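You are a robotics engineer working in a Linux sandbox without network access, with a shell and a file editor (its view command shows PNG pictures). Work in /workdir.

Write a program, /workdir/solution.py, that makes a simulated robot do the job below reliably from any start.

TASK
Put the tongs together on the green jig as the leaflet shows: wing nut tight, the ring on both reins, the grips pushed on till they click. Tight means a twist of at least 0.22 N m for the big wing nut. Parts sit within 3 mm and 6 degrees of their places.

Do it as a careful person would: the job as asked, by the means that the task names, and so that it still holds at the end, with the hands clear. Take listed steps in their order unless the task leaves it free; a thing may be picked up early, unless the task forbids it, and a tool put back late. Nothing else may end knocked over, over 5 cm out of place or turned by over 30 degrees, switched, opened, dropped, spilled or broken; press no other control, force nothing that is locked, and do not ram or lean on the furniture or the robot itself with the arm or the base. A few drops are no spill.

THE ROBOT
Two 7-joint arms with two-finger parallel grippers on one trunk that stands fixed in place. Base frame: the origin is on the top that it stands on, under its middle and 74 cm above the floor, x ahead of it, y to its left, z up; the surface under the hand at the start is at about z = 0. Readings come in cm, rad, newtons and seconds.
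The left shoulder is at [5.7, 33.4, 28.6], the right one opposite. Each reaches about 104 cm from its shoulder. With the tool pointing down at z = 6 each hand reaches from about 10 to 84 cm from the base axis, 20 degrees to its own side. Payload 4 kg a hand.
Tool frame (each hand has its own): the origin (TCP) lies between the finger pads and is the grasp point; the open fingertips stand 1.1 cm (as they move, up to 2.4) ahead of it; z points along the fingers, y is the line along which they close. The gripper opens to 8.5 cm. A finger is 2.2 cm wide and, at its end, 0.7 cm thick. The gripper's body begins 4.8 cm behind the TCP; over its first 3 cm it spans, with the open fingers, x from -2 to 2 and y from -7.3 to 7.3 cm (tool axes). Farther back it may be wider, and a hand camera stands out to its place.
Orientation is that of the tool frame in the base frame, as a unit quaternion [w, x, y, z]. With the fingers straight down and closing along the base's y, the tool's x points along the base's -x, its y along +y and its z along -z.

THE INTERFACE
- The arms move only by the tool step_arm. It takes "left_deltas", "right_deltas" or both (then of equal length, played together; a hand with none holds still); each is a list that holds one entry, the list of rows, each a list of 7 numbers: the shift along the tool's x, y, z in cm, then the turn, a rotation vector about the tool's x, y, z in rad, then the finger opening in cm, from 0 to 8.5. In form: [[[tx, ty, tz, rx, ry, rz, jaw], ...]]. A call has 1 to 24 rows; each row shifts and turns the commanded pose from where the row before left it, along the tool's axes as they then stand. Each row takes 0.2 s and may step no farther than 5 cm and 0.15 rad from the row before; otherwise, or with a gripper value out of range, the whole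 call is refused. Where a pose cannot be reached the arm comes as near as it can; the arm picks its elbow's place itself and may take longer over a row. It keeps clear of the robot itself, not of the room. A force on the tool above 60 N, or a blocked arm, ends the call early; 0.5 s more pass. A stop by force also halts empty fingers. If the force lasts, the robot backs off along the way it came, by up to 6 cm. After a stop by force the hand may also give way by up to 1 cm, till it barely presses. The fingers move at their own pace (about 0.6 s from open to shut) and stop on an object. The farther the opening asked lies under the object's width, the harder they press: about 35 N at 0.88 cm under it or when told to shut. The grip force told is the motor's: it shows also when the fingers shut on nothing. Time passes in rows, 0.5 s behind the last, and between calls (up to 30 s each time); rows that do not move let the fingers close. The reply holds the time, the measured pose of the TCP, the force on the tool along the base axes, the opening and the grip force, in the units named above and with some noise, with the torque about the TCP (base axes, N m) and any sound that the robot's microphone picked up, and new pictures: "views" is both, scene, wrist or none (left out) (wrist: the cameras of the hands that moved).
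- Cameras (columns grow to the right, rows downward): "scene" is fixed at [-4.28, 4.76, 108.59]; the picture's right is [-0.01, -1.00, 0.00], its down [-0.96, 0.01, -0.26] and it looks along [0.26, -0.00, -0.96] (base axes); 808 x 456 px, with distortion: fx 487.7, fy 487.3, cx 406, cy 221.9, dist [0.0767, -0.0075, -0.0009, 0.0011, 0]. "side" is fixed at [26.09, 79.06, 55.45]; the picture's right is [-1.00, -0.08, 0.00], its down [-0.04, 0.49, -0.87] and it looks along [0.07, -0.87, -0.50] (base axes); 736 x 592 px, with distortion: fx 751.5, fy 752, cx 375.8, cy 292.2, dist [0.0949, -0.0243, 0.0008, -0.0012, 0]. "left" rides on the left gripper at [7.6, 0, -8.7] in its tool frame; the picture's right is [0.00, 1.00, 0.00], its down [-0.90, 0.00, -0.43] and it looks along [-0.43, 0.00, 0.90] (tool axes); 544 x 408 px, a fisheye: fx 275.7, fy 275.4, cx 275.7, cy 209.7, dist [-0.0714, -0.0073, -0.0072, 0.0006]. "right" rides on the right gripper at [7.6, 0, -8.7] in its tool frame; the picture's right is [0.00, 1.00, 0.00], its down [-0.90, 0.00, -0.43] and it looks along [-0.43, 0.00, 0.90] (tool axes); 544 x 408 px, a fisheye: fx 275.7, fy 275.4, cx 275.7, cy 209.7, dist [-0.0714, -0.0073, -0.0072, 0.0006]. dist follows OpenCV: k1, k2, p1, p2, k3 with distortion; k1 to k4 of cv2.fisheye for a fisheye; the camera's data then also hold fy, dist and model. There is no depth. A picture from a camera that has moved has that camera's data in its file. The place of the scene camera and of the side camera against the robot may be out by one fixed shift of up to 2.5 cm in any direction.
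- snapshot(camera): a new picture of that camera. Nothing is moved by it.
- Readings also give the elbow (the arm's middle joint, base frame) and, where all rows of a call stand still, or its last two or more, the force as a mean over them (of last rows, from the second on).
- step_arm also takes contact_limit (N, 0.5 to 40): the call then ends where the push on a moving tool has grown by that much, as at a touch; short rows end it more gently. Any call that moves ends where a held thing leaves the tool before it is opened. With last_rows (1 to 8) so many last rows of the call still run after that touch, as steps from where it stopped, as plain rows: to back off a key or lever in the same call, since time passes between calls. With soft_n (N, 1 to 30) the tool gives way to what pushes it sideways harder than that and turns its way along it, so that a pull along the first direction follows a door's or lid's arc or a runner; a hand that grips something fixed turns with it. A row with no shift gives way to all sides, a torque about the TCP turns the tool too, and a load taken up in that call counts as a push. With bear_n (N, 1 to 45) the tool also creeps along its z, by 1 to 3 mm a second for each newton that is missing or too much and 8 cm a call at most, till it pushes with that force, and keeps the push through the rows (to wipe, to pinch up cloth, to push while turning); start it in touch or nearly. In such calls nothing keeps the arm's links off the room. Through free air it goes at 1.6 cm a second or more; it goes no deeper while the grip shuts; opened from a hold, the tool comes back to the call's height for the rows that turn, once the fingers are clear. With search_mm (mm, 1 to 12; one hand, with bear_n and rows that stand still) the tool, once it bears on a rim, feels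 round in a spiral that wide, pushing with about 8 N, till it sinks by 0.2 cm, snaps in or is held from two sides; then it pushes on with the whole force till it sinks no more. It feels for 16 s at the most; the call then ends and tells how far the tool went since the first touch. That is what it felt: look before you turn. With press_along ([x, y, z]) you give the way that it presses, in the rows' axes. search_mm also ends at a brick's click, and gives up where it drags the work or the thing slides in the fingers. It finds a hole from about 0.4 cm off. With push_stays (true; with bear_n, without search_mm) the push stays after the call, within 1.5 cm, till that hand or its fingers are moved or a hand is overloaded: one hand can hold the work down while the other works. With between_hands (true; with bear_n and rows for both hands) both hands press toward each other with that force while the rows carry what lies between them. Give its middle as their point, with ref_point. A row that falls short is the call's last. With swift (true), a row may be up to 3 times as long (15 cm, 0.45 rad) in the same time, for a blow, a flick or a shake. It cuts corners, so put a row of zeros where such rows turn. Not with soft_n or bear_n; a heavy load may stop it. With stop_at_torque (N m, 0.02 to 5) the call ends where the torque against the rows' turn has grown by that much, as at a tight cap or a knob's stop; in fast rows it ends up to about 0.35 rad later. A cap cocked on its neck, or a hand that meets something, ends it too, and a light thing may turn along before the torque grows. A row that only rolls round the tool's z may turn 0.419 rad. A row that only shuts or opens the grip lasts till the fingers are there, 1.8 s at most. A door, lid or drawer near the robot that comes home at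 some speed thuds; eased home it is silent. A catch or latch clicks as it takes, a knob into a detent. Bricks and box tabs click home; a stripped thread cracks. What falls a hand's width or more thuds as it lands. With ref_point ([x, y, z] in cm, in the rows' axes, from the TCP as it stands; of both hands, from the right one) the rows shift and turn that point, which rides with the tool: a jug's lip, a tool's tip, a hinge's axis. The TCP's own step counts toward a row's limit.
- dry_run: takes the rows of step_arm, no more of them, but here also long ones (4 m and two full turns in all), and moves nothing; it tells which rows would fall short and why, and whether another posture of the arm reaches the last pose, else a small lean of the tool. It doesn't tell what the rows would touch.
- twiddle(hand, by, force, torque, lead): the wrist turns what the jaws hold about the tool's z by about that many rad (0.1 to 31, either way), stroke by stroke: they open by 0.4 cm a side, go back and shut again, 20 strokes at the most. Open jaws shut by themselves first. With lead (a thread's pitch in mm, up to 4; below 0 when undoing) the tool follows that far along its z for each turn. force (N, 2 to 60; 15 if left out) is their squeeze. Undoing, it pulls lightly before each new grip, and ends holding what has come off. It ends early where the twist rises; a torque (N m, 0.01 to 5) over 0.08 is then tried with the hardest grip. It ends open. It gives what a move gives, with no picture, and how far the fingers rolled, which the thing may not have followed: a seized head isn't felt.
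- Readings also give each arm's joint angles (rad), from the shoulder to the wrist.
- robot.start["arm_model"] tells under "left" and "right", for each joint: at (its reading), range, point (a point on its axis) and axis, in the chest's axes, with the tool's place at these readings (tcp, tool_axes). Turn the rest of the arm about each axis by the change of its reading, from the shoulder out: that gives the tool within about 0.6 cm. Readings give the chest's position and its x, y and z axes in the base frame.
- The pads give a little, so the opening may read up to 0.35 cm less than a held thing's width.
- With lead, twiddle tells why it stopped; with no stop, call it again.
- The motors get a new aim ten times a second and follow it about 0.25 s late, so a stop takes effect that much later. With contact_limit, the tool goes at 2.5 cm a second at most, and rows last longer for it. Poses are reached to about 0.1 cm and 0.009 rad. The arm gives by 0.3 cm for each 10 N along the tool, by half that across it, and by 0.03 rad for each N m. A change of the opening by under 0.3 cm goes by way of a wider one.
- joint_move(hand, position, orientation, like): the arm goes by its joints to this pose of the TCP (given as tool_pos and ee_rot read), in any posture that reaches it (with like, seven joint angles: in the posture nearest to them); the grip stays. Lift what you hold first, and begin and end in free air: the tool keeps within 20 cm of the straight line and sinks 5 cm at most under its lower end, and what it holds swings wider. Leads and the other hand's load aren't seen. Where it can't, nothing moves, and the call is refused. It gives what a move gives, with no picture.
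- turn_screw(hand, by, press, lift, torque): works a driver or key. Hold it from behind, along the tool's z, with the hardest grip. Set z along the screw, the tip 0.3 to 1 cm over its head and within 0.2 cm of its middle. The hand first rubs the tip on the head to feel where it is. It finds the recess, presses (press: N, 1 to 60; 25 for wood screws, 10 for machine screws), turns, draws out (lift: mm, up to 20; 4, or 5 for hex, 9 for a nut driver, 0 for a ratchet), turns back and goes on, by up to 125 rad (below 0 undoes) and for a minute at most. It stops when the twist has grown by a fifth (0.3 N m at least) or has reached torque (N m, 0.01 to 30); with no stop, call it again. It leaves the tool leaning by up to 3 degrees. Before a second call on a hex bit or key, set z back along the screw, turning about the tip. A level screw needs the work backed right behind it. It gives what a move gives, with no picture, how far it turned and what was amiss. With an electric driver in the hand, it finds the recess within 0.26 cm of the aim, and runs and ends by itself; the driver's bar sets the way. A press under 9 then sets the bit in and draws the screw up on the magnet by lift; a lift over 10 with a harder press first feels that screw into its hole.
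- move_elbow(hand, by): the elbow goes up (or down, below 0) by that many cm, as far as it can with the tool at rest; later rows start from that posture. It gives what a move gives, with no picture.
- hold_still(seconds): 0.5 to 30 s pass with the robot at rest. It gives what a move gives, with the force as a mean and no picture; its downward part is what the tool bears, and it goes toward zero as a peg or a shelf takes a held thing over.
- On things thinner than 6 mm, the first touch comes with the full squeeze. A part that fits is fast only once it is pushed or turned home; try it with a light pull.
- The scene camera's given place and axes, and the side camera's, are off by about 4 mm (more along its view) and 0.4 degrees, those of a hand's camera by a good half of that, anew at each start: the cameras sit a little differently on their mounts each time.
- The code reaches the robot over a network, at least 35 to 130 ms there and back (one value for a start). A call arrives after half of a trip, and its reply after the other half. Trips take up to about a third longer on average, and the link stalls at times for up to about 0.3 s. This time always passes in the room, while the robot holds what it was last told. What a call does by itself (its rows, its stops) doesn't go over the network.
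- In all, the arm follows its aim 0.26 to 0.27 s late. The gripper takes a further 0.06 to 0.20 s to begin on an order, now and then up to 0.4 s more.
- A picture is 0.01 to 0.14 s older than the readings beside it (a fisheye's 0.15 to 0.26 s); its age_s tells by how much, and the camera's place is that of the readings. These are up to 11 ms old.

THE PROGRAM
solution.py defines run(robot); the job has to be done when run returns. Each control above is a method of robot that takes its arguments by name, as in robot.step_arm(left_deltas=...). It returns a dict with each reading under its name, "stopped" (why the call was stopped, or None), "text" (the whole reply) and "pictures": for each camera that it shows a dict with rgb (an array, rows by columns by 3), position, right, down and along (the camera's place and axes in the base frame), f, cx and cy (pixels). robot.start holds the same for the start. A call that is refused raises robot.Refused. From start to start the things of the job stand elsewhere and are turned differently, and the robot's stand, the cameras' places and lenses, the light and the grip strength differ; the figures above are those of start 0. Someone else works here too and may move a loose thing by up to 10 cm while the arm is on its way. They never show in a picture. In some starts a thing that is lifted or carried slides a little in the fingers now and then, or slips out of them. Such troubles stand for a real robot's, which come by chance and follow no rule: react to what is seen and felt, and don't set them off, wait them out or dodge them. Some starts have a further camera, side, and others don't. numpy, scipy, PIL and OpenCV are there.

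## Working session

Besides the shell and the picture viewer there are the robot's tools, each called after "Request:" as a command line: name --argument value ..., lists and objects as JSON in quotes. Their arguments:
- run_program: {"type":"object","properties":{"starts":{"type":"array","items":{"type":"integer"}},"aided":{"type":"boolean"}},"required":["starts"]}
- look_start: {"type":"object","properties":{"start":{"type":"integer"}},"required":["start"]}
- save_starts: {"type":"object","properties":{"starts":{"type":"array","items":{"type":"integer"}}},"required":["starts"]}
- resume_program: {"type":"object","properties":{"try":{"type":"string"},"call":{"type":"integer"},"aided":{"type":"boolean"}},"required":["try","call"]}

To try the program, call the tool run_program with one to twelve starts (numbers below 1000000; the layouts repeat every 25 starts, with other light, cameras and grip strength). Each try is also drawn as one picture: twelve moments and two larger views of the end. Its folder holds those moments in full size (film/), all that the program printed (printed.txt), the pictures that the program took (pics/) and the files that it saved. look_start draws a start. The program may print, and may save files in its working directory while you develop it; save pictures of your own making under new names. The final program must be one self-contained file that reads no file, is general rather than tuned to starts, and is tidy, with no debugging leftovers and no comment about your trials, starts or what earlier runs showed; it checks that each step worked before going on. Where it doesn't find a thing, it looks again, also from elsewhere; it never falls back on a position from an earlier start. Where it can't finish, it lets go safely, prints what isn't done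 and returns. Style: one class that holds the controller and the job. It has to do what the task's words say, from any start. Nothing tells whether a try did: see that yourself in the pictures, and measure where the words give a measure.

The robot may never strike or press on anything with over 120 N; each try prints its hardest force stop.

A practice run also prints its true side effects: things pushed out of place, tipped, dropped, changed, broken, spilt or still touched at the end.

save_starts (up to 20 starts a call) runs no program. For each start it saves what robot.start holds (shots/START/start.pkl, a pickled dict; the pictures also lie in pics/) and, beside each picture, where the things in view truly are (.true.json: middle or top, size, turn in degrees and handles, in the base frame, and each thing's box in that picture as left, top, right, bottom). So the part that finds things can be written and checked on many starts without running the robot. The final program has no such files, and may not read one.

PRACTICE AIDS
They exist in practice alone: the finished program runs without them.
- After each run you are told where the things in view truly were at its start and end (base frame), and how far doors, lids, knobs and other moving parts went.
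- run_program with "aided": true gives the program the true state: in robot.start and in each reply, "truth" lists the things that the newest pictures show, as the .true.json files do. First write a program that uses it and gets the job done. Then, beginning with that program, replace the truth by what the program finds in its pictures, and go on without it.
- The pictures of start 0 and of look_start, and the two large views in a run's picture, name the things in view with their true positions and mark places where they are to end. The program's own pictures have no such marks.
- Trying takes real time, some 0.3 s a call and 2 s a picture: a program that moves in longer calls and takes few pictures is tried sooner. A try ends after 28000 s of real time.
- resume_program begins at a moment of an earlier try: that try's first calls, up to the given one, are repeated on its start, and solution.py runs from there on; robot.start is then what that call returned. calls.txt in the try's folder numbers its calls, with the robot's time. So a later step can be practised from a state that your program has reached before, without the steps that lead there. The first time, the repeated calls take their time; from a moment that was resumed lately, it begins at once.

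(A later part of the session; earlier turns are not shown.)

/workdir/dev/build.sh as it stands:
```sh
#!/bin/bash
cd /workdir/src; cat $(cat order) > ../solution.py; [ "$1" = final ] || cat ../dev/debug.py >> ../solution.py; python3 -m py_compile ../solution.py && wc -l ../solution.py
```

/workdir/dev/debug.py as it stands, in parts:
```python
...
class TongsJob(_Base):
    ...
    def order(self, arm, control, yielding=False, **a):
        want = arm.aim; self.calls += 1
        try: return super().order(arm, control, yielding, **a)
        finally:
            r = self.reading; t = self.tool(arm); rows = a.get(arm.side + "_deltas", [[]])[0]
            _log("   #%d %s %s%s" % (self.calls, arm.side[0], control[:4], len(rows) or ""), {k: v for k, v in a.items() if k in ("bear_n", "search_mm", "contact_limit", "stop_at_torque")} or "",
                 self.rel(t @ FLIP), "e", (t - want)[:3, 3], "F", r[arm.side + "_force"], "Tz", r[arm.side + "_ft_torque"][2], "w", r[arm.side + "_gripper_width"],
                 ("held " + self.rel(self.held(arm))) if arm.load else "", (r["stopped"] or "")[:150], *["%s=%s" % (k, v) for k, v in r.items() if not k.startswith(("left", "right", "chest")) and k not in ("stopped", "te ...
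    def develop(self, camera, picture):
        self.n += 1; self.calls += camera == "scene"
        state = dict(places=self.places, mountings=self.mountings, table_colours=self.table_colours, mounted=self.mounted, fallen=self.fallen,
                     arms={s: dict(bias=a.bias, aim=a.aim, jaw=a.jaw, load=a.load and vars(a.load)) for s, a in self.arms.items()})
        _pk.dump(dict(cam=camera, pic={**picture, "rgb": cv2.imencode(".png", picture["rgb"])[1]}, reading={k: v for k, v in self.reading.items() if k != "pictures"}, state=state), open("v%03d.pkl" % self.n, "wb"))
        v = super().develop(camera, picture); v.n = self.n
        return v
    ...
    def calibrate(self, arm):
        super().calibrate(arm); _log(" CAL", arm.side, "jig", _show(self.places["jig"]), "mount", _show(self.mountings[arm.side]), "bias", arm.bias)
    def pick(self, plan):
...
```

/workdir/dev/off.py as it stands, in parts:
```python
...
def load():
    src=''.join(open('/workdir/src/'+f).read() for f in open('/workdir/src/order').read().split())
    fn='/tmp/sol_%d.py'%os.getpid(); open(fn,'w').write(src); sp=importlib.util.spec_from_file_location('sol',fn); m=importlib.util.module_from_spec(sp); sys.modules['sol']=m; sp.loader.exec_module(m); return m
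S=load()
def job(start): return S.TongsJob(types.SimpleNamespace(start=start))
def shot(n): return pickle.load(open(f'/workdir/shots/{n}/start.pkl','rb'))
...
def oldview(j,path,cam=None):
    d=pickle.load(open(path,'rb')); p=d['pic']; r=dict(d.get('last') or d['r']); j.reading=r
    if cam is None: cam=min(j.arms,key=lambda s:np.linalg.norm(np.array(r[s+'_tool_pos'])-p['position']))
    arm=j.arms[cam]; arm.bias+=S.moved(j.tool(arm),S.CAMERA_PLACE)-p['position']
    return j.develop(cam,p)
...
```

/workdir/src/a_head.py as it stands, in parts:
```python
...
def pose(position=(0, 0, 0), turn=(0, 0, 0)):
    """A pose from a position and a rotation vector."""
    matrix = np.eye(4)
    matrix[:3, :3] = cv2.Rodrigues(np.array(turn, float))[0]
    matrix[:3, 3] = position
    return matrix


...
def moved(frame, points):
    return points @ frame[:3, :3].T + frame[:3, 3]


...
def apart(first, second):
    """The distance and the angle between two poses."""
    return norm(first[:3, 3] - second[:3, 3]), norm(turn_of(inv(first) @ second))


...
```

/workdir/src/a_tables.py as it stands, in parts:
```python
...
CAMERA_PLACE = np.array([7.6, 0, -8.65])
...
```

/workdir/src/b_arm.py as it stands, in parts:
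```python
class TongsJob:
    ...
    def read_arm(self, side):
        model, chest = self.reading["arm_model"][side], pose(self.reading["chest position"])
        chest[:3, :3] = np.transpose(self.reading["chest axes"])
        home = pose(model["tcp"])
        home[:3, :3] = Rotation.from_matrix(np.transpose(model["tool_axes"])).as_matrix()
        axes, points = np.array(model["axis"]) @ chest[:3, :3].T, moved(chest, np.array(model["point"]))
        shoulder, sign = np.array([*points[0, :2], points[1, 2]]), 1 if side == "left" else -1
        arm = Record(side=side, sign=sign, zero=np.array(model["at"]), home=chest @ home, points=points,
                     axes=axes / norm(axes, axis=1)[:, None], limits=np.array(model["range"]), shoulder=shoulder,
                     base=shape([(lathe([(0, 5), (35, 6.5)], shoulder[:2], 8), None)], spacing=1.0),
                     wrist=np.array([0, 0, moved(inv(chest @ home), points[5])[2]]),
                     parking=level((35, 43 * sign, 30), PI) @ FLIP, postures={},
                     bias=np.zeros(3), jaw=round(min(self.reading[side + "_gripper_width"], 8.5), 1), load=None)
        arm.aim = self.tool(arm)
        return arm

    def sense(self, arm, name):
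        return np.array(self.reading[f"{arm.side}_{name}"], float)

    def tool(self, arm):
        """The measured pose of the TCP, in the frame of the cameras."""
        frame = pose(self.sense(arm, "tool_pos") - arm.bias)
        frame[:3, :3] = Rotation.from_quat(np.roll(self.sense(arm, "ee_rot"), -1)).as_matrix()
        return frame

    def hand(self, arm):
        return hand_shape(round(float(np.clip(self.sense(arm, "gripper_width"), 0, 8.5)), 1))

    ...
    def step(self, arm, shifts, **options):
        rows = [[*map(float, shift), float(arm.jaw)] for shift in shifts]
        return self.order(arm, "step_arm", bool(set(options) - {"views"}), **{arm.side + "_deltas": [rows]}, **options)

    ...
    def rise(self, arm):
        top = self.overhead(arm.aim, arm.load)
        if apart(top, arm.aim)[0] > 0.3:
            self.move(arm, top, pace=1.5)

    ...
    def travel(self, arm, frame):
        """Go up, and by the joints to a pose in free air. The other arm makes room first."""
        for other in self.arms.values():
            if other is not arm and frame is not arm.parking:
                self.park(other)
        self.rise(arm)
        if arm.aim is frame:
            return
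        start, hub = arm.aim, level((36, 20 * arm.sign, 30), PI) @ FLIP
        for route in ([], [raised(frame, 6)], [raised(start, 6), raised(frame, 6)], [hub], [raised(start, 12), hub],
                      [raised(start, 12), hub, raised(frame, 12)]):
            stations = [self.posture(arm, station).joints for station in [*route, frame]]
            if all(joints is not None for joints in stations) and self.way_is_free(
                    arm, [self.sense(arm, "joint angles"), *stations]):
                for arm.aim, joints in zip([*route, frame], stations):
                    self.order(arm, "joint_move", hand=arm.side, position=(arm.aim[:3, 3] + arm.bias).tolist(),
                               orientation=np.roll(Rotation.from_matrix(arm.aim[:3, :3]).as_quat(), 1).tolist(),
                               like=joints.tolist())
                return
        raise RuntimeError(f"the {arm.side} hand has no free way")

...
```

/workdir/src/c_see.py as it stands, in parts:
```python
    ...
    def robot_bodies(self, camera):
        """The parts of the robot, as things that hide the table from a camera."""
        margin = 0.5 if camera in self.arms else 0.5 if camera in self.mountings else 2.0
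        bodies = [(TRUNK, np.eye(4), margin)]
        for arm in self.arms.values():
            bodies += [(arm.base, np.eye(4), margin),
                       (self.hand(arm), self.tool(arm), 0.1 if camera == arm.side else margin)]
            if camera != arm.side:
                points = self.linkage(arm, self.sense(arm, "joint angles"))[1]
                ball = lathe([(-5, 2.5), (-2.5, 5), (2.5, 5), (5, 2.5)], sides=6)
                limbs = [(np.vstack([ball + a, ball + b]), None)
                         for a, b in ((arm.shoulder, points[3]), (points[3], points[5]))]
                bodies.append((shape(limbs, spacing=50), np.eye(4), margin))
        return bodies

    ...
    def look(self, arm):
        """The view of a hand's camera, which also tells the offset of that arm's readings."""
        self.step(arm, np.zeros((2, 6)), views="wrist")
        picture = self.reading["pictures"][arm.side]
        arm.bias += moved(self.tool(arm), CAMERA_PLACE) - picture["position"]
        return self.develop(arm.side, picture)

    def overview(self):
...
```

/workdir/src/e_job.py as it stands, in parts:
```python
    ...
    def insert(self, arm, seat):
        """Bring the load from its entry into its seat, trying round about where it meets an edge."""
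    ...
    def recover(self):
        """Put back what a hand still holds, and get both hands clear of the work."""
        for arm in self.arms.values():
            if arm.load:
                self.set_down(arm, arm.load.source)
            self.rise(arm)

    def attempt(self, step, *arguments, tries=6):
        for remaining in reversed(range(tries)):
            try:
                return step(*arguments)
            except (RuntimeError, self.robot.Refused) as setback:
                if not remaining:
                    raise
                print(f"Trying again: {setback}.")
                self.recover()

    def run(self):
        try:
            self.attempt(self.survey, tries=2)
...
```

```bash
cd /workdir; cat > /tmp/c.py <<'E'
import sys; sys.path.insert(0,'/workdir/dev')
from off import *
for n in list(range(15))+[25,26,27]:
    st=shot(n); j=job(st); o=[]
    for s,a in j.arms.items():
        p=st['pictures'][s]; T=j.tool(a); R=np.c_[p['right'],p['down'],p['along']]
        o+=[S.moved(np.linalg.inv(T),np.array(p['position'])), S.Rotation.from_matrix(T[:3,:3].T@R).as_euler('xyz',degrees=True)]
    print(n,*o)
print(st['pictures']['left']['right'],st['left_ee_rot'],st['pictures']['left']['position'])
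E
python3 /tmp/c.py
cat > solution.py <<'E'
import numpy as np
np.set_printoptions(precision=2,suppress=True)
def run(robot):
    r=robot.joint_move(hand='right',position=[35,-20,14],orientation=[0,0,1,0]); aim=np.array([35,-20,14.])
    def go(d,n,tag,**k):
        nonlocal aim
        aim=aim+d
        r=robot.step_arm(right_deltas=[[[-d[0]/n,d[1]/n,-d[2]/n,0,0,0,4.0]]*n],**k)
        print(tag,np.array(d,float),np.array(r['right_tool_pos'])-aim,r['right_ee_rot'],'%.1f'%r['time'])
    for i in range(5): go([0,0,0],2,'still')
    for i in range(6):
        go([0,0,-3],9,'down cl',contact_limit=5); go([0,0,0],2,'still'); go([0,0,3],3,'up')
    for i in range(6):
        go([0,0,-3],9,'down'); go([0,0,3],3,'up')
    for i in range(8): go([0.05,0,0],1,'small x')
    for i in range(8): go([0,0,-0.1],1,'small z')
    for i in range(8): go([0,0.02,0],1,'tiny y')
    for i in range(5): go([0,0,0],2,'still')
E
```

```text
0 [ 7.61 -0.07 -8.67] [-25.6   -0.01  90.12] [ 7.59  0.03 -8.67] [-25.6   -0.02  90.11]
1 [ 7.5  -0.09 -8.61] [-25.49   0.03  89.97] [ 7.63 -0.03 -8.67] [-25.52   0.06  89.97]
2 [ 7.62  0.08 -8.66] [-25.62   0.02  89.98] [ 7.51 -0.01 -8.68] [-25.61  -0.03  89.95]
3 [ 7.67  0.05 -8.62] [-25.62   0.03  89.95] [ 7.52  0.04 -8.68] [-25.58  -0.01  90.04]
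4 [ 7.59  0.13 -8.62] [-25.57   0.09  90.03] [ 7.53 -0.04 -8.66] [-25.54   0.07  90.02]
5 [ 7.63 -0.09 -8.62] [-25.51  -0.07  89.91] [ 7.59  0.04 -8.68] [-25.48  -0.05  89.91]
6 [ 7.59 -0.08 -8.63] [-25.51   0.06  90.05] [ 7.61  0.03 -8.7 ] [-25.44   0.01  90.01]
7 [ 7.59  0.08 -8.64] [-25.53   0.05  89.96] [ 7.52 -0.03 -8.67] [-25.48   0.03  89.94]
8 [ 7.59  0.12 -8.65] [-25.44   0.04  90.  ] [ 7.53 -0.02 -8.65] [-25.49   0.04  90.04]
9 [ 7.49  0.07 -8.65] [-25.47  -0.03  90.01] [ 7.59 -0.08 -8.65] [-25.48  -0.04  89.99]
10 [ 7.6   0.08 -8.63] [-25.44   0.03  89.95] [ 7.51  0.   -8.66] [-25.47   0.01  89.97]
11 [ 7.67  0.01 -8.61] [-25.55  -0.12  89.87] [ 7.53  0.02 -8.69] [-25.52  -0.03  89.94]
12 [ 7.48 -0.08 -8.62] [-25.49  -0.    90.03] [ 7.65  0.03 -8.67] [-25.49  -0.    90.03]
13 [ 7.62 -0.1  -8.65] [-25.47   0.05  89.98] [ 7.54  0.04 -8.67] [-25.52   0.05  89.94]
14 [ 7.62 -0.09 -8.64] [-25.44   0.05  90.12] [ 7.58  0.07 -8.67] [-25.47   0.06  90.12]
25 [ 7.72  0.01 -8.62] [-25.57  -0.05  89.98] [ 7.55  0.04 -8.64] [-25.57  -0.03  90.  ]
26 [ 7.55 -0.12 -8.62] [-25.56  -0.04  89.93] [ 7.64  0.03 -8.66] [-25.52  -0.04  89.92]
27 [ 7.56  0.11 -8.63] [-25.58  -0.05  89.89] [ 7.52 -0.07 -8.64] [-25.56  -0.04  89.94]
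[-0.  1. -0.] [0.0, 0.0, 1.0, 0.0] [33.92 19.86 42.44]
```

Request:
run_program --starts '[1]' --aided true

```text
start 1: the program ran to its end; ended at 80 s after 65 calls; force stops 0; side effects: none; picture: runs/022_start1/film.png
truly, at the start (base frame, cm): pivot bolt middle [40.5, 17.0, 2.2], turned 108.0 degrees; grooved tong half middle [18.6, -9.3, 2.6], turned -119.0 degrees; brass washer middle [36.8, 31.2, 2.3], turned -112.0 degrees; grooved tong half middle [23.9, -7.6, 2.6], turned 124.0 degrees; steel washer middle [34.5, 25.6, 2.3], turned -112.0 degrees; rein ring middle [49.2, 9.3, 1.0], turned -179.0 degrees; big wing nut middle [36.5, -20.7, 1.1], turned 66.0 degrees; wooden grip middle [27.4, -47.6, 1.1], turned -78.0 degrees; wooden grip middle [39.6, -38.2, 1.1], turned -103.0 degrees; leaflet middle [67.2, -13.1, 13.3], turned -93.0 degrees; peg board middle [35.6, 28.4, 1.4], turned -112.0 degrees; tong rest middle [20.8, -6.9, 1.1], turned -72.0 degrees
truly, at the end (base frame, cm): pivot bolt middle [40.5, 17.0, 2.2], turned 108.0 degrees; grooved tong half middle [18.6, -9.3, 2.6], turned -119.0 degrees; brass washer middle [36.8, 31.2, 2.3], turned -112.0 degrees; grooved tong half middle [23.9, -7.6, 2.6], turned 124.0 degrees; steel washer middle [34.5, 25.6, 2.3], turned -112.0 degrees; rein ring middle [49.2, 9.3, 1.0], turned -179.0 degrees; big wing nut middle [36.5, -20.7, 1.1], turned 66.0 degrees; wooden grip middle [27.4, -47.6, 1.1], turned -78.0 degrees; wooden grip middle [39.6, -38.2, 1.1], turned -103.0 degrees; tong rest middle [20.8, -6.9, 1.1], turned -72.0 degrees; peg board middle [35.6, 28.4, 1.4], turned -112.0 degrees; leaflet middle [67.2, -13.1, 13.3], turned -93.0 degrees
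p [0. 0. 3.] [-0.09 -0.03  0.42] [0.0, 0.0, 1.0, -0.002] 49.1
down [ 0.  0. -3.] [0.03 0.   0.4 ] [-0.002, 0.0, 1.0, -0.002] 51.5
up [0. 0. 3.] [-0.09  0.18  0.32] [0.0, 0.0, 1.0, -0.002] 52.6
down [ 0.  0. -3.] [-0.02 -0.14  0.31] [-0.002, 0.0, 1.0, -0.002] 55.0
up [0. 0. 3.] [ 0.17 -0.03  0.42] [0.0, 0.0, 1.0, -0.002] 56.2
small x [0.05 0.   0.  ] [ 0.1  -0.03  0.37] [-0.001, 0.0, 1.0, -0.002] 57.0
small x [0.05 0.   0.  ] [0.08 0.06 0.38] [-0.001, 0.0, 1.0, -0.002] 57.7
small x [0.05 0.   0.  ] [0.03 0.06 0.36] [-0.001, 0.0, 1.0, -0.002] 58.5
small x [0.05 0.   0.  ] [0.02 0.01 0.37] [-0.001, 0.0, 1.0, -0.002] 59.4
small x [0.05 0.   0.  ] [0.05 0.01 0.36] [-0.001, 0.0, 1.0, -0.002] 60.2
small x [0.05 0.   0.  ] [-0.04 -0.11  0.34] [-0.001, 0.0, 1.0, -0.002] 61.0
small x [0.05 0.   0.  ] [ 0.04 -0.01  0.37] [-0.001, 0.0, 1.0, -0.002] 61.7
small x [0.05 0.   0.  ] [-0.02 -0.01  0.36] [-0.001, 0.0, 1.0, -0.002] 62.5
small z [ 0.   0.  -0.1] [-0.02 -0.01  0.32] [-0.001, 0.0, 1.0, -0.002] 63.3
small z [ 0.   0.  -0.1] [-0.01 -0.01  0.32] [-0.001, 0.0, 1.0, -0.002] 64.1
small z [ 0.   0.  -0.1] [ 0.08 -0.02  0.37] [-0.001, 0.0, 1.0, -0.002] 65.0
small z [ 0.   0.  -0.1] [ 0.04 -0.03  0.35] [-0.001, 0.0, 1.0, -0.002] 65.8
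small z [ 0.   0.  -0.1] [ 0.06 -0.03  0.35] [-0.001, 0.0, 1.0, -0.002] 66.5
small z [ 0.   0.  -0.1] [ 0.05 -0.03  0.23] [-0.001, 0.0, 1.0, -0.002] 67.3
small z [ 0.   0.  -0.1] [ 0.05 -0.04  0.35] [-0.001, 0.0, 1.0, -0.002] 68.2
small z [ 0.   0.  -0.1] [ 0.06 -0.05  0.35] [-0.001, 0.0, 1.0, -0.002] 69.0
tiny y [0.   0.02 0.  ] [ 0.06 -0.07  0.36] [-0.001, 0.0, 1.0, -0.002] 69.8
tiny y [0.   0.02 0.  ] [ 0.07 -0.09  0.36] [-0.001, 0.0, 1.0, -0.002] 70.5
tiny y [0.   0.02 0.  ] [-0.01  0.02  0.45] [-0.001, 0.0, 1.0, -0.002] 71.3
tiny y [0.   0.02 0.  ] [-0.01 -0.01  0.33] [-0.001, 0.0, 1.0, -0.002] 72.1
tiny y [0.   0.02 0.  ] [ 0.   -0.03  0.35] [-0.001, 0.0, 1.0, -0.002] 72.8
tiny y [0.   0.02 0.  ] [ 0.   -0.05  0.34] [-0.001, 0.0, 1.0, -0.002] 73.6
tiny y [0.   0.02 0.  ] [-0.01  0.03  0.34] [-0.001, 0.0, 1.0, -0.002] 74.4
tiny y [0.   0.02 0.  ] [-0.01  0.01  0.34] [-0.001, 0.0, 1.0, -0.002] 75.2
still [0. 0. 0.] [-0.01  0.01  0.34] [-0.001, 0.0, 1.0, -0.002] 76.2
still [0. 0. 0.] [-0.01  0.01  0.34] [-0.001, 0.0, 1.0, -0.002] 77.1
still [0. 0. 0.] [-0.01  0.01  0.34] [-0.001, 0.0, 1.0, -0.002] 78.1
still [0. 0. 0.] [-0.01  0.01  0.34] [-0.001, 0.0, 1.0, -0.002] 79.1
still [0. 0. 0.] [-0.01  0.01  0.34] [-0.001, 0.0, 1.0, -0.002] 80.0
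```

```bash
cd /workdir; head -40 runs/022_start1/printed.txt
```

```text
still [0. 0. 0.] [ 0.   -0.02 -0.06] [-0.001, 0.0, 1.0, -0.002] 3.8
still [0. 0. 0.] [ 0.01 -0.02 -0.06] [-0.001, 0.0, 1.0, -0.002] 4.8
still [0. 0. 0.] [ 0.01 -0.02 -0.06] [-0.001, 0.0, 1.0, -0.002] 5.8
still [0. 0. 0.] [ 0.01 -0.02 -0.06] [-0.001, 0.0, 1.0, -0.002] 6.8
still [0. 0. 0.] [ 0.01 -0.02 -0.06] [-0.001, 0.0, 1.0, -0.002] 7.7
down cl [ 0.  0. -3.] [0.07 0.01 0.02] [-0.001, 0.0, 1.0, -0.002] 10.1
still [0. 0. 0.] [0.08 0.01 0.05] [-0.001, 0.0, 1.0, -0.002] 11.1
up [0. 0. 3.] [-0.01  0.14 -0.01] [0.0, 0.0, 1.0, -0.002] 12.2
down cl [ 0.  0. -3.] [-0.08  0.09  0.08] [-0.001, -0.001, 1.0, -0.002] 14.6
still [0. 0. 0.] [0.02 0.07 0.05] [-0.001, 0.0, 1.0, -0.002] 15.6
up [0. 0. 3.] [0.16 0.05 0.12] [0.0, 0.0, 1.0, -0.002] 16.8
down cl [ 0.  0. -3.] [-0.02  0.06  0.01] [-0.001, -0.001, 1.0, -0.002] 19.1
still [0. 0. 0.] [0.   0.05 0.04] [-0.001, 0.0, 1.0, -0.002] 20.1
up [0. 0. 3.] [-0.02  0.25  0.  ] [0.0, 0.0, 1.0, -0.002] 21.3
down cl [ 0.  0. -3.] [-0.02  0.    0.23] [-0.001, 0.0, 1.0, -0.002] 23.7
still [0. 0. 0.] [0.   0.   0.25] [-0.001, 0.0, 1.0, -0.002] 24.6
up [0. 0. 3.] [-0.03 -0.02  0.21] [-0.001, 0.0, 1.0, -0.002] 25.8
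down cl [ 0.  0. -3.] [-0.06 -0.12  0.2 ] [-0.001, 0.0, 1.0, -0.002] 28.2
still [0. 0. 0.] [-0.06 -0.11  0.2 ] [-0.001, 0.0, 1.0, -0.002] 29.2
up [0. 0. 3.] [ 0.14 -0.17  0.07] [0.0, 0.0, 1.0, -0.002] 30.3
down cl [ 0.  0. -3.] [-0.08 -0.06  0.2 ] [-0.001, 0.0, 1.0, -0.002] 32.7
still [0. 0. 0.] [-0.06 -0.06  0.23] [-0.001, 0.0, 1.0, -0.002] 33.7
up [0. 0. 3.] [ 0.05 -0.03  0.15] [0.0, 0.0, 1.0, -0.002] 34.9
down [ 0.  0. -3.] [-0.04  0.02  0.06] [-0.002, 0.0, 1.0, -0.002] 37.2
up [0. 0. 3.] [-0.05  0.11  0.2 ] [0.0, 0.0, 1.0, -0.002] 38.4
down [ 0.  0. -3.] [-0.06 -0.04  0.19] [-0.002, 0.0, 1.0, -0.002] 40.8
up [0. 0. 3.] [0.01 0.05 0.25] [0.0, 0.0, 1.0, -0.002] 42.0
down [ 0.  0. -3.] [0.   0.03 0.29] [-0.001, 0.0, 1.0, -0.002] 44.4
up [0. 0. 3.] [-0.02  0.2   0.18] [-0.001, 0.0, 1.0, -0.002] 45.5
down [ 0.  0. -3.] [-0.1  -0.01  0.34] [-0.002, 0.0, 1.0, -0.002] 47.9
up [0. 0. 3.] [-0.09 -0.03  0.42] [0.0, 0.0, 1.0, -0.002] 49.1
down [ 0.  0. -3.] [0.03 0.   0.4 ] [-0.002, 0.0, 1.0, -0.002] 51.5
up [0. 0. 3.] [-0.09  0.18  0.32] [0.0, 0.0, 1.0, -0.002] 52.6
down [ 0.  0. -3.] [-0.02 -0.14  0.31] [-0.002, 0.0, 1.0, -0.002] 55.0
up [0. 0. 3.] [ 0.17 -0.03  0.42] [0.0, 0.0, 1.0, -0.002] 56.2
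small x [0.05 0.   0.  ] [ 0.1  -0.03  0.37] [-0.001, 0.0, 1.0, -0.002] 57.0
small x [0.05 0.   0.  ] [0.08 0.06 0.38] [-0.001, 0.0, 1.0, -0.002] 57.7
small x [0.05 0.   0.  ] [0.03 0.06 0.36] [-0.001, 0.0, 1.0, -0.002] 58.5
small x [0.05 0.   0.  ] [0.02 0.01 0.37] [-0.001, 0.0, 1.0, -0.002] 59.4
small x [0.05 0.   0.  ] [0.05 0.01 0.36] [-0.001, 0.0, 1.0, -0.002] 60.2
```

```bash
cd /workdir; sed -n 38,50p runs/021_start1/calls.txt | cut -c1-300; cat > solution.py <<'E'
import numpy as np
def run(robot):
    def go(row,n,**k):
        r=robot.step_arm(right_deltas=[[row]*n],**k)
        print(row,n,r['right_tool_pos'],r['right_ee_rot'],r['right_gripper_width'],r['right_grip_force'],r['right_force'],r['stopped'],'%.1f'%r['time'])
    go([0,0,0,0,0,0,.55],2)
    go([0,0,0,0,0,0,.55],2)
    for i in range(4): go([0,0,-.3,0,0,0,.55],1)
    go([0,0,-1,0,0,0,.55],8)
    go([0,0,0,0,0,0.0004,.55],24)
    go([0,0,0,0,0,0.0004,.55],24)
    go([0,0,0,0,0,0.004,.55],24)
    go([0,0,0,0,0,0.0046,.55],24)
    go([0,0,-0.004,0,0,0,.55],24)
    go([0,0,-0.004,0,0,0,.55],24)
    go([0,0,-0.004,0,0,0,.55],24)
    go([0,0,-0.004,0,0,0,.55],24)
E
```

```text
38 160.8 s joint_move
39 164.2 s step_arm
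40 165.2 s step_arm
41 166.5 s step_arm
42 168.9 s step_arm
43 170.3 s step_arm
44 171.5 s step_arm
45 172.2 s step_arm
46 174.0 s step_arm
47 181.9 s joint_move
```

Request:
resume_program --try "021_start1" --call 42 --aided true

```text
start 1: the program ran to its end; ended at 219 s after 15 calls; force stops 0; side effects: tong nut is still touched; picture: runs/023_start1/film.png
truly, at the start (base frame, cm): pivot bolt middle [40.5, 17.0, 2.2], turned 108.0 degrees; grooved tong half middle [18.6, -9.3, 2.6], turned -119.0 degrees; brass washer middle [36.8, 31.2, 2.3], turned -112.0 degrees; grooved tong half middle [23.9, -7.6, 2.6], turned 124.0 degrees; steel washer middle [34.5, 25.6, 2.3], turned -112.0 degrees; rein ring middle [49.2, 9.3, 1.0], turned -179.0 degrees; big wing nut middle [36.5, -20.7, 1.1], turned 66.0 degrees; wooden grip middle [27.4, -47.6, 1.1], turned -78.0 degrees; wooden grip middle [39.6, -38.2, 1.1], turned -103.0 degrees; leaflet middle [67.2, -13.1, 13.3], turned -93.0 degrees; peg board middle [35.6, 28.4, 1.4], turned -112.0 degrees; tong rest middle [20.8, -6.9, 1.1], turned -72.0 degrees
truly, at the end (base frame, cm): pivot bolt middle [40.5, 17.0, 2.2], turned 108.0 degrees; grooved tong half middle [18.6, -9.3, 2.6], turned -119.0 degrees; brass washer middle [36.8, 31.2, 2.3], turned -112.0 degrees; grooved tong half middle [23.9, -7.6, 2.6], turned 124.0 degrees; steel washer middle [34.5, 25.6, 2.3], turned -112.0 degrees; rein ring middle [49.2, 9.3, 1.0], turned -179.0 degrees; big wing nut middle [36.5, -20.7, 9.8], turned 54.0 degrees; wooden grip middle [27.4, -47.6, 1.1], turned -78.0 degrees; wooden grip middle [39.6, -38.2, 1.1], turned -103.0 degrees; tong rest middle [20.8, -6.9, 1.1], turned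 -72.0 degrees; leaflet middle [67.2, -13.1, 13.3], turned -93.0 degrees; peg board middle [35.6, 28.4, 1.4], turned -112.0 degrees
[0, 0, 0, 0, 0, 0, 0.55] 2 [36.41, -20.77, 2.41] [0.0, -0.548, 0.836, 0.0] 1.82 43.9 [0.3, -0.1, -0.2] None 170.0
[0, 0, 0, 0, 0, 0, 0.55] 2 [36.41, -20.77, 2.41] [0.0, -0.548, 0.836, 0.0] 1.82 44.1 [0.3, -0.3, 0.7] None 171.0
[0, 0, -0.3, 0, 0, 0, 0.55] 1 [36.41, -20.77, 2.73] [0.0, -0.548, 0.836, 0.0] 1.82 43.6 [0.4, 1.1, 0.4] None 171.8
[0, 0, -0.3, 0, 0, 0, 0.55] 1 [36.41, -20.77, 3.03] [0.0, -0.548, 0.836, 0.0] 1.62 11.9 [-0.3, -0.9, -0.6] None 172.6
[0, 0, -0.3, 0, 0, 0, 0.55] 1 [36.41, -20.78, 3.43] [0.0, -0.548, 0.836, 0.0] 1.62 44.0 [-0.5, -0.6, 0.0] None 173.3
[0, 0, -0.3, 0, 0, 0, 0.55] 1 [36.49, -20.8, 3.77] [0.0, -0.548, 0.836, 0.0] 1.62 44.0 [0.2, 0.7, -0.1] None 174.1
[0, 0, -1, 0, 0, 0, 0.55] 8 [36.36, -20.95, 11.78] [0.0, -0.548, 0.836, 0.0] 1.62 43.7 [0.2, -0.3, 0.8] None 176.4
[0, 0, 0, 0, 0, 0.0004, 0.55] 24 [36.42, -20.78, 11.75] [0.0, -0.545, 0.838, 0.0] 1.62 43.9 [-0.1, -0.4, -0.2] None 181.8
[0, 0, 0, 0, 0, 0.0004, 0.55] 24 [36.46, -20.79, 11.73] [0.0, -0.542, 0.841, 0.0] 1.62 44.2 [-0.2, 0.5, 0.5] None 187.2
[0, 0, 0, 0, 0, 0.004, 0.55] 24 [36.5, -20.8, 11.76] [0.0, -0.499, 0.866, 0.0] 1.62 43.9 [0.3, -0.2, -0.2] None 192.5
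[0, 0, 0, 0, 0, 0.0046, 0.55] 24 [36.47, -20.76, 11.73] [0.0, -0.452, 0.892, 0.0] 1.62 44.3 [0.3, 1.1, -0.2] None 197.9
[0, 0, -0.004, 0, 0, 0, 0.55] 24 [36.46, -20.77, 11.73] [0.0, -0.452, 0.892, 0.0] 1.62 43.7 [0.0, -0.7, -0.6] None 203.3
[0, 0, -0.004, 0, 0, 0, 0.55] 24 [36.46, -20.77, 11.73] [0.0, -0.452, 0.892, 0.0] 1.62 43.4 [-0.5, 0.0, 0.3] None 208.7
[0, 0, -0.004, 0, 0, 0, 0.55] 24 [36.47, -20.77, 11.73] [0.0, -0.452, 0.892, 0.0] 1.62 44.2 [0.6, 0.1, -0.6] None 214.0
[0, 0, -0.004, 0, 0, 0, 0.55] 24 [36.47, -20.77, 11.73] [0.0, -0.452, 0.892, 0.0] 1.62 44.1 [-1.2, 0.6, -0.2] None 219.4
```

```bash
cd /workdir; cat > solution.py <<'E'
import numpy as np, cv2
def run(robot):
    def go(row,n,**k):
        r=robot.step_arm(right_deltas=[[row]*n],**k)
        t=[(t['centre'],t['yaw'],t['tilt']) for t in r.get('truth',[]) if 'nut' in t['name']]
        print(row,n,r['right_tool_pos'],r['right_gripper_width'],r['right_grip_force'],r['right_force'],(r['stopped'] or '')[:60],'%.1f'%r['time'],t if k else '')
        return r
    z=2.38
    for jaw,h in ((0,2.55),(0,2.55),(.55,2.4),(.55,2.55),(1.2,2.55),(0,2.4)):
        r=go([0,0,0,0,0,0,3.2],2)
        go([0,0,r['right_tool_pos'][2]-h,0,0,0,3.2],1)
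        go([0,0,0,0,0,0,jaw],2,views='wrist')
        go([0,0,-.3,0,0,0,jaw],2)
        go([0,0,-.3,0,0,0,jaw],2)
        go([0,0,-1,0,0,0,jaw],2,views='wrist')
        go([0,0,.2,0,0,0,jaw],17,contact_limit=3)
        print()
E
```

```text
(no output)
```

Request:
resume_program --try "021_start1" --call 42 --aided true

```text
start 1: the program ran to its end; ended at 232 s after 42 calls; force stops 0; side effects: tong nut is still touched; picture: runs/024_start1/film.png
truly, at the start (base frame, cm): pivot bolt middle [40.5, 17.0, 2.2], turned 108.0 degrees; grooved tong half middle [18.6, -9.3, 2.6], turned -119.0 degrees; brass washer middle [36.8, 31.2, 2.3], turned -112.0 degrees; grooved tong half middle [23.9, -7.6, 2.6], turned 124.0 degrees; steel washer middle [34.5, 25.6, 2.3], turned -112.0 degrees; rein ring middle [49.2, 9.3, 1.0], turned -179.0 degrees; big wing nut middle [36.5, -20.7, 1.1], turned 66.0 degrees; wooden grip middle [27.4, -47.6, 1.1], turned -78.0 degrees; wooden grip middle [39.6, -38.2, 1.1], turned -103.0 degrees; leaflet middle [67.2, -13.1, 13.3], turned -93.0 degrees; peg board middle [35.6, 28.4, 1.4], turned -112.0 degrees; tong rest middle [20.8, -6.9, 1.1], turned -72.0 degrees
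truly, at the end (base frame, cm): pivot bolt middle [40.5, 17.0, 2.2], turned 108.0 degrees; grooved tong half middle [18.6, -9.3, 2.6], turned -119.0 degrees; brass washer middle [36.8, 31.2, 2.3], turned -112.0 degrees; grooved tong half middle [23.9, -7.6, 2.6], turned 124.0 degrees; steel washer middle [34.5, 25.6, 2.3], turned -112.0 degrees; rein ring middle [49.2, 9.3, 1.0], turned -179.0 degrees; big wing nut middle [36.4, -20.9, 1.1], turned 67.0 degrees; wooden grip middle [27.4, -47.6, 1.1], turned -78.0 degrees; wooden grip middle [39.6, -38.2, 1.1], turned -103.0 degrees; tong rest middle [20.8, -6.9, 1.1], turned -72.0 degrees; leaflet middle [67.2, -13.1, 13.3], turned -93.0 degrees; peg board middle [35.6, 28.4, 1.4], turned -112.0 degrees
95.9 [([36.4, -20.8, 4.3], 67.0, 1)]
[0, 0, 0.2, 0, 0, 0, 0.55] 17 [36.46, -20.85, 2.43] 1.8 43.8 [0.5, 0.1, 0.7] stopped in row 17 (right hand): the force on the tool change 200.0 [([36.5, -20.8, 1.1], 67.0, 1)]

[0, 0, 0, 0, 0, 0, 3.2] 2 [36.46, -20.85, 2.43] 3.23 0.0 [-0.6, -0.2, -0.6]  201.2 
[0, 0, -0.11999999999999966, 0, 0, 0, 3.2] 1 [36.44, -20.85, 2.52] 3.23 0.0 [0.0, 0.1, -0.4]  201.9 
[0, 0, 0, 0, 0, 0, 0.55] 2 [36.43, -20.85, 2.5] 1.75 43.5 [0.8, 0.2, -0.5]  203.3 [([36.5, -20.8, 1.1], 67.0, 1)]
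[0, 0, -0.3, 0, 0, 0, 0.55] 2 [36.44, -20.84, 3.02] 1.75 43.7 [0.7, -0.8, 1.3]  204.3 
[0, 0, -0.3, 0, 0, 0, 0.55] 2 [36.56, -20.77, 3.76] 1.75 43.6 [0.1, -0.3, 0.1]  205.3 
[0, 0, -1, 0, 0, 0, 0.55] 2 [36.49, -20.76, 5.77] 1.75 43.6 [-0.5, 0.0, -0.4]  206.2 [([36.5, -20.7, 4.4], 67.0, 1)]
[0, 0, 0.2, 0, 0, 0, 0.55] 17 [36.44, -20.86, 2.51] 1.75 43.5 [-0.1, 0.5, 1.3] stopped in row 17 (right hand): the force on the tool change 210.5 [([36.5, -20.8, 1.1], 67.0, 1)]

[0, 0, 0, 0, 0, 0, 3.2] 2 [36.44, -20.86, 2.51] 3.17 0.0 [-0.6, -0.5, -0.7]  211.7 
[0, 0, -0.040000000000000036, 0, 0, 0, 3.2] 1 [36.44, -20.86, 2.51] 3.17 0.1 [-0.4, 0.3, 0.0]  212.4 
[0, 0, 0, 0, 0, 0, 1.2] 2 [36.46, -20.82, 2.62] 1.76 26.0 [0.9, 0.7, 0.6]  214.3 [([36.5, -20.8, 1.1], 67.0, 0)]
[0, 0, -0.3, 0, 0, 0, 1.2] 2 [36.4, -20.79, 3.05] 1.76 26.4 [-0.4, 0.4, -0.1]  215.3 
[0, 0, -0.3, 0, 0, 0, 1.2] 2 [36.51, -20.66, 3.62] 1.76 25.7 [-0.1, 0.1, -0.2]  216.3 
[0, 0, -1, 0, 0, 0, 1.2] 2 [36.46, -20.65, 5.55] 1.76 25.8 [0.3, -0.2, -0.7]  217.3 [([36.5, -20.6, 4.0], 67.0, 0)]
[0, 0, 0.2, 0, 0, 0, 1.2] 17 [36.39, -20.83, 2.59] 1.76 25.9 [-0.7, -0.5, 0.6] stopped in row 17 (right hand): the force on the tool change 221.4 [([36.4, -20.8, 1.1], 67.0, 0)]

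[0, 0, 0, 0, 0, 0, 3.2] 2 [36.39, -20.83, 2.59] 3.13 0.1 [0.3, -0.9, -0.2]  222.6 
[0, 0, 0.18999999999999995, 0, 0, 0, 3.2] 1 [36.51, -20.71, 2.38] 3.13 0.0 [0.5, 0.4, 0.2]  223.3 
[0, 0, 0, 0, 0, 0, 0] 2 [36.52, -20.69, 2.42] 1.78 43.6 [0.2, 0.1, 2.1]  224.7 [([36.5, -20.8, 1.1], 67.0, 1)]
[0, 0, -0.3, 0, 0, 0, 0] 2 [36.55, -20.78, 3.05] 1.78 43.6 [0.6, 0.6, -0.7]  225.7 
[0, 0, -0.3, 0, 0, 0, 0] 2 [36.59, -20.77, 3.6] 1.78 44.3 [-0.5, 0.0, -0.2]  226.7 
[0, 0, -1, 0, 0, 0, 0] 2 [36.46, -20.84, 5.57] 1.78 44.1 [0.6, 0.4, -0.6]  227.7 [([36.4, -21.0, 4.3], 67.0, 1)]
[0, 0, 0.2, 0, 0, 0, 0] 17 [36.38, -20.73, 2.42] 1.78 43.9 [-0.2, 0.0, 0.1] stopped in row 17 (right hand): the force on the tool change 231.6 [([36.4, -20.9, 1.1], 67.0, 1)]
```

```bash
cd /workdir; head -24 runs/024_start1/printed.txt
```

```text
[0, 0, 0, 0, 0, 0, 3.2] 2 [36.43, -20.77, 2.42] 3.22 0.1 [0.3, 0.0, -0.7]  169.6 
[0, 0, -0.1299999999999999, 0, 0, 0, 3.2] 1 [36.49, -20.79, 2.55] 3.22 0.1 [0.7, 0.2, -0.2]  170.4 
[0, 0, 0, 0, 0, 0, 0] 2 [36.48, -20.79, 2.53] 1.74 43.7 [0.1, 0.4, 1.1]  171.8 [([36.5, -20.8, 1.1], 67.0, 1)]
[0, 0, -0.3, 0, 0, 0, 0] 2 [36.49, -20.78, 3.23] 1.74 43.7 [-0.6, 0.7, -0.2]  172.8 
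[0, 0, -0.3, 0, 0, 0, 0] 2 [36.47, -20.8, 3.89] 1.74 43.8 [0.2, 0.3, 0.4]  173.8 
[0, 0, -1, 0, 0, 0, 0] 2 [36.34, -20.83, 5.9] 1.74 43.7 [1.4, -0.1, -0.9]  174.7 [([36.4, -20.8, 4.5], 67.0, 1)]
[0, 0, 0.2, 0, 0, 0, 0] 17 [36.48, -20.73, 2.55] 1.74 43.6 [0.2, 0.2, 0.4] stopped in row 17 (right hand): the force on the tool change 178.9 [([36.5, -20.7, 1.1], 67.0, 1)]

[0, 0, 0, 0, 0, 0, 3.2] 2 [36.48, -20.73, 2.54] 3.15 0.1 [0.3, 0.2, 0.2]  180.1 
[0, 0, -0.009999999999999787, 0, 0, 0, 3.2] 1 [36.48, -20.73, 2.54] 3.15 0.0 [0.0, -0.1, 0.2]  180.9 
[0, 0, 0, 0, 0, 0, 0] 2 [36.48, -20.73, 2.54] 1.78 44.0 [0.2, 0.9, 0.4]  182.2 [([36.5, -20.7, 1.1], 67.0, 0)]
[0, 0, -0.3, 0, 0, 0, 0] 2 [36.57, -20.77, 3.12] 1.78 43.9 [0.4, -0.1, -0.3]  183.2 
[0, 0, -0.3, 0, 0, 0, 0] 2 [36.56, -20.73, 3.81] 1.78 44.1 [0.8, -0.1, 0.1]  184.2 
[0, 0, -1, 0, 0, 0, 0] 2 [36.48, -20.81, 5.77] 1.78 43.4 [0.7, 0.0, -0.7]  185.2 [([36.5, -20.8, 4.3], 67.0, 0)]
[0, 0, 0.2, 0, 0, 0, 0] 17 [36.44, -20.76, 2.52] 1.78 43.8 [-0.3, 0.0, 0.4] stopped in row 17 (right hand): the force on the tool change 189.4 [([36.5, -20.7, 1.1], 67.0, 0)]

[0, 0, 0, 0, 0, 0, 3.2] 2 [36.44, -20.76, 2.52] 3.17 0.0 [0.4, -0.5, 0.3]  190.6 
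[0, 0, 0.1200000000000001, 0, 0, 0, 3.2] 1 [36.44, -20.74, 2.41] 3.17 0.1 [0.9, -0.9, -0.6]  191.4 
[0, 0, 0, 0, 0, 0, 0.55] 2 [36.44, -20.73, 2.42] 1.8 43.4 [0.7, 0.2, 1.2]  193.0 [([36.4, -20.7, 1.1], 67.0, 1)]
[0, 0, -0.3, 0, 0, 0, 0.55] 2 [36.45, -20.71, 3.01] 1.8 43.5 [0.5, -0.7, 0.3]  193.9 
[0, 0, -0.3, 0, 0, 0, 0.55] 2 [36.46, -20.73, 3.56] 1.8 43.9 [-0.8, -0.1, -0.9]  194.9 
[0, 0, -1, 0, 0, 0, 0.55] 2 [36.39, -20.78, 5.57] 1.8 44.2 [0.8, -0.2, 0.7]  195.9 [([36.4, -20.8, 4.3], 67.0, 1)]
[0, 0, 0.2, 0, 0, 0, 0.55] 17 [36.46, -20.85, 2.43] 1.8 43.8 [0.5, 0.1, 0.7] stopped in row 17 (right hand): the force on the tool change 200.0 [([36.5, -20.8, 1.1], 67.0, 1)]
```

```bash
cd /workdir; python3 - <<'E'
import re
def sub(f,a,b,n=1):
    s=open(f).read(); assert s.count(a)>=1,(f,a); open(f,'w').write(s.replace(a,b) if n==0 else s.replace(a,b,n))
B='src/b_arm.py';C='src/c_see.py';E='src/e_job.py'
sub(B,'bias=np.zeros(3), jaw=','jaw=')
sub(B,'''        """The measured pose of the TCP, in the frame of the cameras."""
        frame = pose(self.sense(arm, "tool_pos") - arm.bias)''','''        """The measured pose of the TCP."""
        frame = pose(self.sense(arm, "tool_pos"))''')
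sub(B,'position=(arm.aim[:3, 3] + arm.bias).tolist()','position=arm.aim[:3, 3].tolist()')
sub(B,'''        rows = [[*map(float, shift), float(arm.jaw)] for shift in shifts]
''','''        """Play rows of shifts and turns; they are rounded as the robot rounds them, without adding up errors."""
        grain = np.repeat((0.01, 0.0001), 3)
        shifts = np.diff(np.round(np.cumsum(shifts, axis=0) / grain), axis=0, prepend=0) * grain
        rows = [[*shift, float(arm.jaw)] for shift in shifts.tolist()]
''')
sub(C,'''        """The view of a hand's camera, which also tells the offset of that arm's readings."""
        self.step(arm, np.zeros((2, 6)), views="wrist")
        picture = self.reading["pictures"][arm.side]
        arm.bias += moved(self.tool(arm), CAMERA_PLACE) - picture["position"]
        return self.develop(arm.side, picture)
''','''        """The view of a hand's camera, placed by the readings of that hand."""
        self.step(arm, np.zeros((2, 6)), views="wrist")
        picture = self.reading["pictures"][arm.side]
        return self.develop(arm.side, {**picture, "position": moved(self.tool(arm), CAMERA_PLACE)})
''')
sub(C,'margin = 0.5 if camera in self.arms else 0.5 if camera in self.mountings else 2.0','margin = 0.5 if camera in (*self.arms, *self.mountings) else 2.0')
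sub(B,'if apart(top, arm.aim)[0] > 0.3:','if apart(top, arm.aim)[0] > 0.6:')
sub(E,'''            try:
                return step(*arguments)
''','''            try:
                self.recover()
                return step(*arguments)
''')
sub(E,'''                print(f"Trying again: {setback}.")
                self.recover()
''','''                print(f"Trying again: {setback}.")
''')
D='dev/debug.py'
sub(D,'dict(bias=a.bias, aim','dict(aim')
sub(D,', "bias", arm.bias)',')')
sub(D,'"w", r[arm.side + "_gripper_width"],','"w", r[arm.side + "_gripper_width"], "g", r[arm.side + "_grip_force"],')
sub(D,'if not k.startswith(("left", "right", "chest"))','if not k.startswith(("left", "right", "chest", "stopped"))')
sub('dev/off.py',"arm=j.arms[cam]; arm.bias+=S.moved(j.tool(arm),S.CAMERA_PLACE)-p['position']","arm=j.arms[cam]; p={**p,'position':S.moved(j.tool(arm),S.CAMERA_PLACE)}")
E
cat >> dev/off.py <<'E'

def runview(run,n):
    """job + view n of a run folder"""
    import glob
    d=glob.glob(f'/workdir/runs/{run:03d}_*')[0]; j=job(pickle.load(open(d+'/start.pkl','rb'))); v=pickle.load(open(d+f'/v{n:03d}.pkl','rb'))
    j.reading=v['reading']; st=v['state']
    for k in st:
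        if k!='arms': setattr(j,k,st[k])
    for s,a in st['arms'].items():
        for k,x in a.items(): setattr(j.arms[s],k,types.SimpleNamespace(**x) if isinstance(x,dict) else x)
    p=dict(v['pic']); p['rgb']=cv2.imdecode(p['rgb'],1)
    return j,j.develop(v['cam'],p)
E
dev/build.sh
```

```text
1214 ../solution.py
```

Request:
run_program --starts '[1]' --aided true

```text
start 1: the program crashed; ended at 166 s after 39 calls; force stops 0; side effects: none; picture: runs/025_start1/film.png
truly, at the start (base frame, cm): pivot bolt middle [40.5, 17.0, 2.2], turned 108.0 degrees; grooved tong half middle [18.6, -9.3, 2.6], turned -119.0 degrees; brass washer middle [36.8, 31.2, 2.3], turned -112.0 degrees; grooved tong half middle [23.9, -7.6, 2.6], turned 124.0 degrees; steel washer middle [34.5, 25.6, 2.3], turned -112.0 degrees; rein ring middle [49.2, 9.3, 1.0], turned -179.0 degrees; big wing nut middle [36.5, -20.7, 1.1], turned 66.0 degrees; wooden grip middle [27.4, -47.6, 1.1], turned -78.0 degrees; wooden grip middle [39.6, -38.2, 1.1], turned -103.0 degrees; leaflet middle [67.2, -13.1, 13.3], turned -93.0 degrees; peg board middle [35.6, 28.4, 1.4], turned -112.0 degrees; tong rest middle [20.8, -6.9, 1.1], turned -72.0 degrees
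truly, at the end (base frame, cm): pivot bolt middle [40.5, 17.0, 2.2], turned 108.0 degrees; grooved tong half middle [18.6, -9.3, 2.6], turned -119.0 degrees; brass washer middle [36.8, 31.2, 2.3], turned -112.0 degrees; grooved tong half middle [23.9, -7.6, 2.6], turned 124.0 degrees; steel washer middle [34.5, 25.6, 2.3], turned -112.0 degrees; rein ring middle [49.2, 9.3, 1.0], turned -179.0 degrees; big wing nut middle [38.1, -17.4, 2.4], turned -118.0 degrees; wooden grip middle [27.4, -47.6, 1.1], turned -78.0 degrees; wooden grip middle [39.6, -38.2, 1.1], turned -103.0 degrees; tong rest middle [20.8, -6.9, 1.1], turned -72.0 degrees; leaflet middle [67.2, -13.1, 13.3], turned -93.0 degrees; peg board middle [35.6, 28.4, 1.4], turned -112.0 degrees
Trying again: the wing nut has left the fingers.
Trying again: the right hand has no free way.
Trying again: the right hand has no free way.
Trying again: the right hand has no free way.
Trying again: the right hand has no free way.
Trying again: the right hand has no free way.
Giving up: the right hand has no free way. Not in place: bolt, lower half, brass washer, upper half, steel washer, wing nut, ring, first grip, second grip.
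Traceback (most recent call last):
  File "solution.py", line 1210, in run
    try: job.run()
         ~~~~~~~^^
  File "solution.py", line 1150, in run
    self.park(arm)
    ~~~~~~~~~^^^^^
  File "solution.py", line 604, in park
    self.travel(arm, arm.parking)
    ~~~~~~~~~~~^^^^^^^^^^^^^^^^^^
  File "solution.py", line 600, in travel
    raise RuntimeError(f"the {arm.side} hand has no free way")
RuntimeError: the right hand has no free way
```

```bash
cd /workdir; grep -E "CAL" runs/025_start1/log.txt; sed -n '/STEP keep/,$p' runs/025_start1/log.txt | cut -c1-260 | head -30
```

```text
 CAL right jig [39.51 -0.98 0.00|0.0 0.0 -90.1] mount [-0.23 -0.01 0.06|-0.2 0.0 0.1]
 CAL left jig [39.52 -0.98 0.00|0.0 0.0 -90.2] mount [0.04 0.20 0.23|-0.2 0.1 0.1]
STEP keep_at_hand wing nut call 28 t 113 real 122 cpu 20
   #29 r join  [19.72 -3.00 12.40|0.1 0.1 90.0] e [-0.01 -0.01  0.02] F [0.1, 0.5, 0.5] Tz 0.04 w 8.5 g 0.0  
   #30 r step2  [19.74 -2.99 12.39|0.1 0.1 90.0] e [-0.   -0.03  0.01] F [0.1, -0.4, 0.2] Tz 0.03 w 8.5 g 0.1  
   #31 r step2  [19.74 -2.99 12.39|0.1 0.1 90.0] e [-0.   -0.03  0.01] F [-0.3, -0.1, 0.1] Tz 0.05 w 8.5 g 0.1  
  fit v15 wing nut [19.77 -3.05 0.00|0.0 0.0 156.2] d [-0.08 0.03 0.00|0.0 0.0 -0.3] q0.55 s0.57 c0.51 seen0.83 T[19.73 -2.95  1.1 ] y156 t0
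  spot v15 wing nut (2,) [19.77 -3.05 0.00|0.0 0.0 156.1] q0.55 seen0.83 T[19.73 -2.95  1.1 ] y156 t0
  spot v15 wing nut (13,) [19.77 -3.05 0.00|0.0 0.0 156.1] q0.55 seen0.83 T[19.73 -2.95  1.1 ] y156 t0
  fit v15 upper half [-0.93 -18.66 2.58|0.0 0.0 18.2] d [-0.00 0.01 0.00|0.0 0.0 -0.1] q0.67 s0.63 c0.77 seen0.43 T[  8.4  -20.89   2.6 ] y-29 t90 T[  6.68 -15.6    2.6 ] y214 t90
 PICK wing nut right cost 0.5 open 3.2 grasp [0.00 0.00 2.54|0.0 0.0 -0.0] goal [20.99 10.55 0.00|0.0 0.0 -179.8]
   #32 r join  [19.77 -3.04 12.39|-0.1 -0.1 156.4] e [ 0.01 -0.    0.01] F [-0.5, -0.6, -0.3] Tz -0.01 w 8.5 g 0.0  
   #33 r step14 {'contact_limit': 6} [19.68 -3.09 5.71|0.0 0.0 156.1] e [-0.04  0.09  0.06] F [0.7, 0.2, -0.2] Tz 0.01 w 3.25 g 0.0  
   #34 r step2  [19.69 -3.09 5.71|0.0 0.0 156.1] e [-0.04  0.08  0.06] F [0.2, 0.2, -0.8] Tz -0.01 w 3.25 g 0.0  
  fit v16 wing nut [19.84 -3.00 0.00|0.0 0.0 156.3] d [-0.04 -0.07 0.00|0.0 0.0 0.1] q0.60 s0.58 c0.64 seen0.84 T[19.73 -2.95  1.1 ] y156 t0
   #35 r step1  [19.80 -3.10 5.72|0.0 0.0 156.1] e [-0.1   0.04  0.07] F [-0.2, 0.3, 0.4] Tz 0.01 w 3.25 g 0.1  
   #36 r step9 {'contact_limit': 5} [19.95 -3.02 2.53|0.0 0.0 156.1] e [-0.02 -0.11 -0.01] F [-0.5, 0.5, -0.3] Tz 0.0 w 3.25 g 0.1  
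   #37 r step2  [19.95 -3.02 2.53|0.0 0.0 156.1] e [-0.02 -0.11 -0.01] F [0.4, 0.3, -0.1] Tz 0.02 w 1.76 g 43.6  
   #38 r step3  [19.94 -2.86 3.93|0.0 0.0 156.1] e [ 0.14 -0.1  -0.11] F [0.4, -0.5, -0.7] Tz -0.03 w 1.76 g 43.6 held [19.83 -2.84 1.40|0.0 0.0 156.3] 
   #39 r step6  [19.95 -2.92 12.47|0.0 0.0 156.1] e [ 0.08 -0.11 -0.06] F [-0.5, -0.5, -0.7] Tz 0.03 w 0.49 g 0.0  
SETBACK RuntimeError('the wing nut has left the fingers')
STEP keep_at_hand wing nut call 39 t 166 real 170 cpu 24
STEP keep_at_hand ring call 39 t 166 real 170 cpu 25
STEP keep_at_hand first grip call 39 t 166 real 170 cpu 25
STEP keep_at_hand second grip call 39 t 166 real 171 cpu 25
STEP mount bolt call 39 t 166 real 171 cpu 25
SETBACK RuntimeError('the right hand has no free way')
STEP mount bolt call 39 t 166 real 171 cpu 26
SETBACK RuntimeError('the right hand has no free way')
STEP mount bolt call 39 t 166 real 172 cpu 26
SETBACK RuntimeError('the right hand has no free way')
STEP mount bolt call 39 t 166 real 172 cpu 27
```

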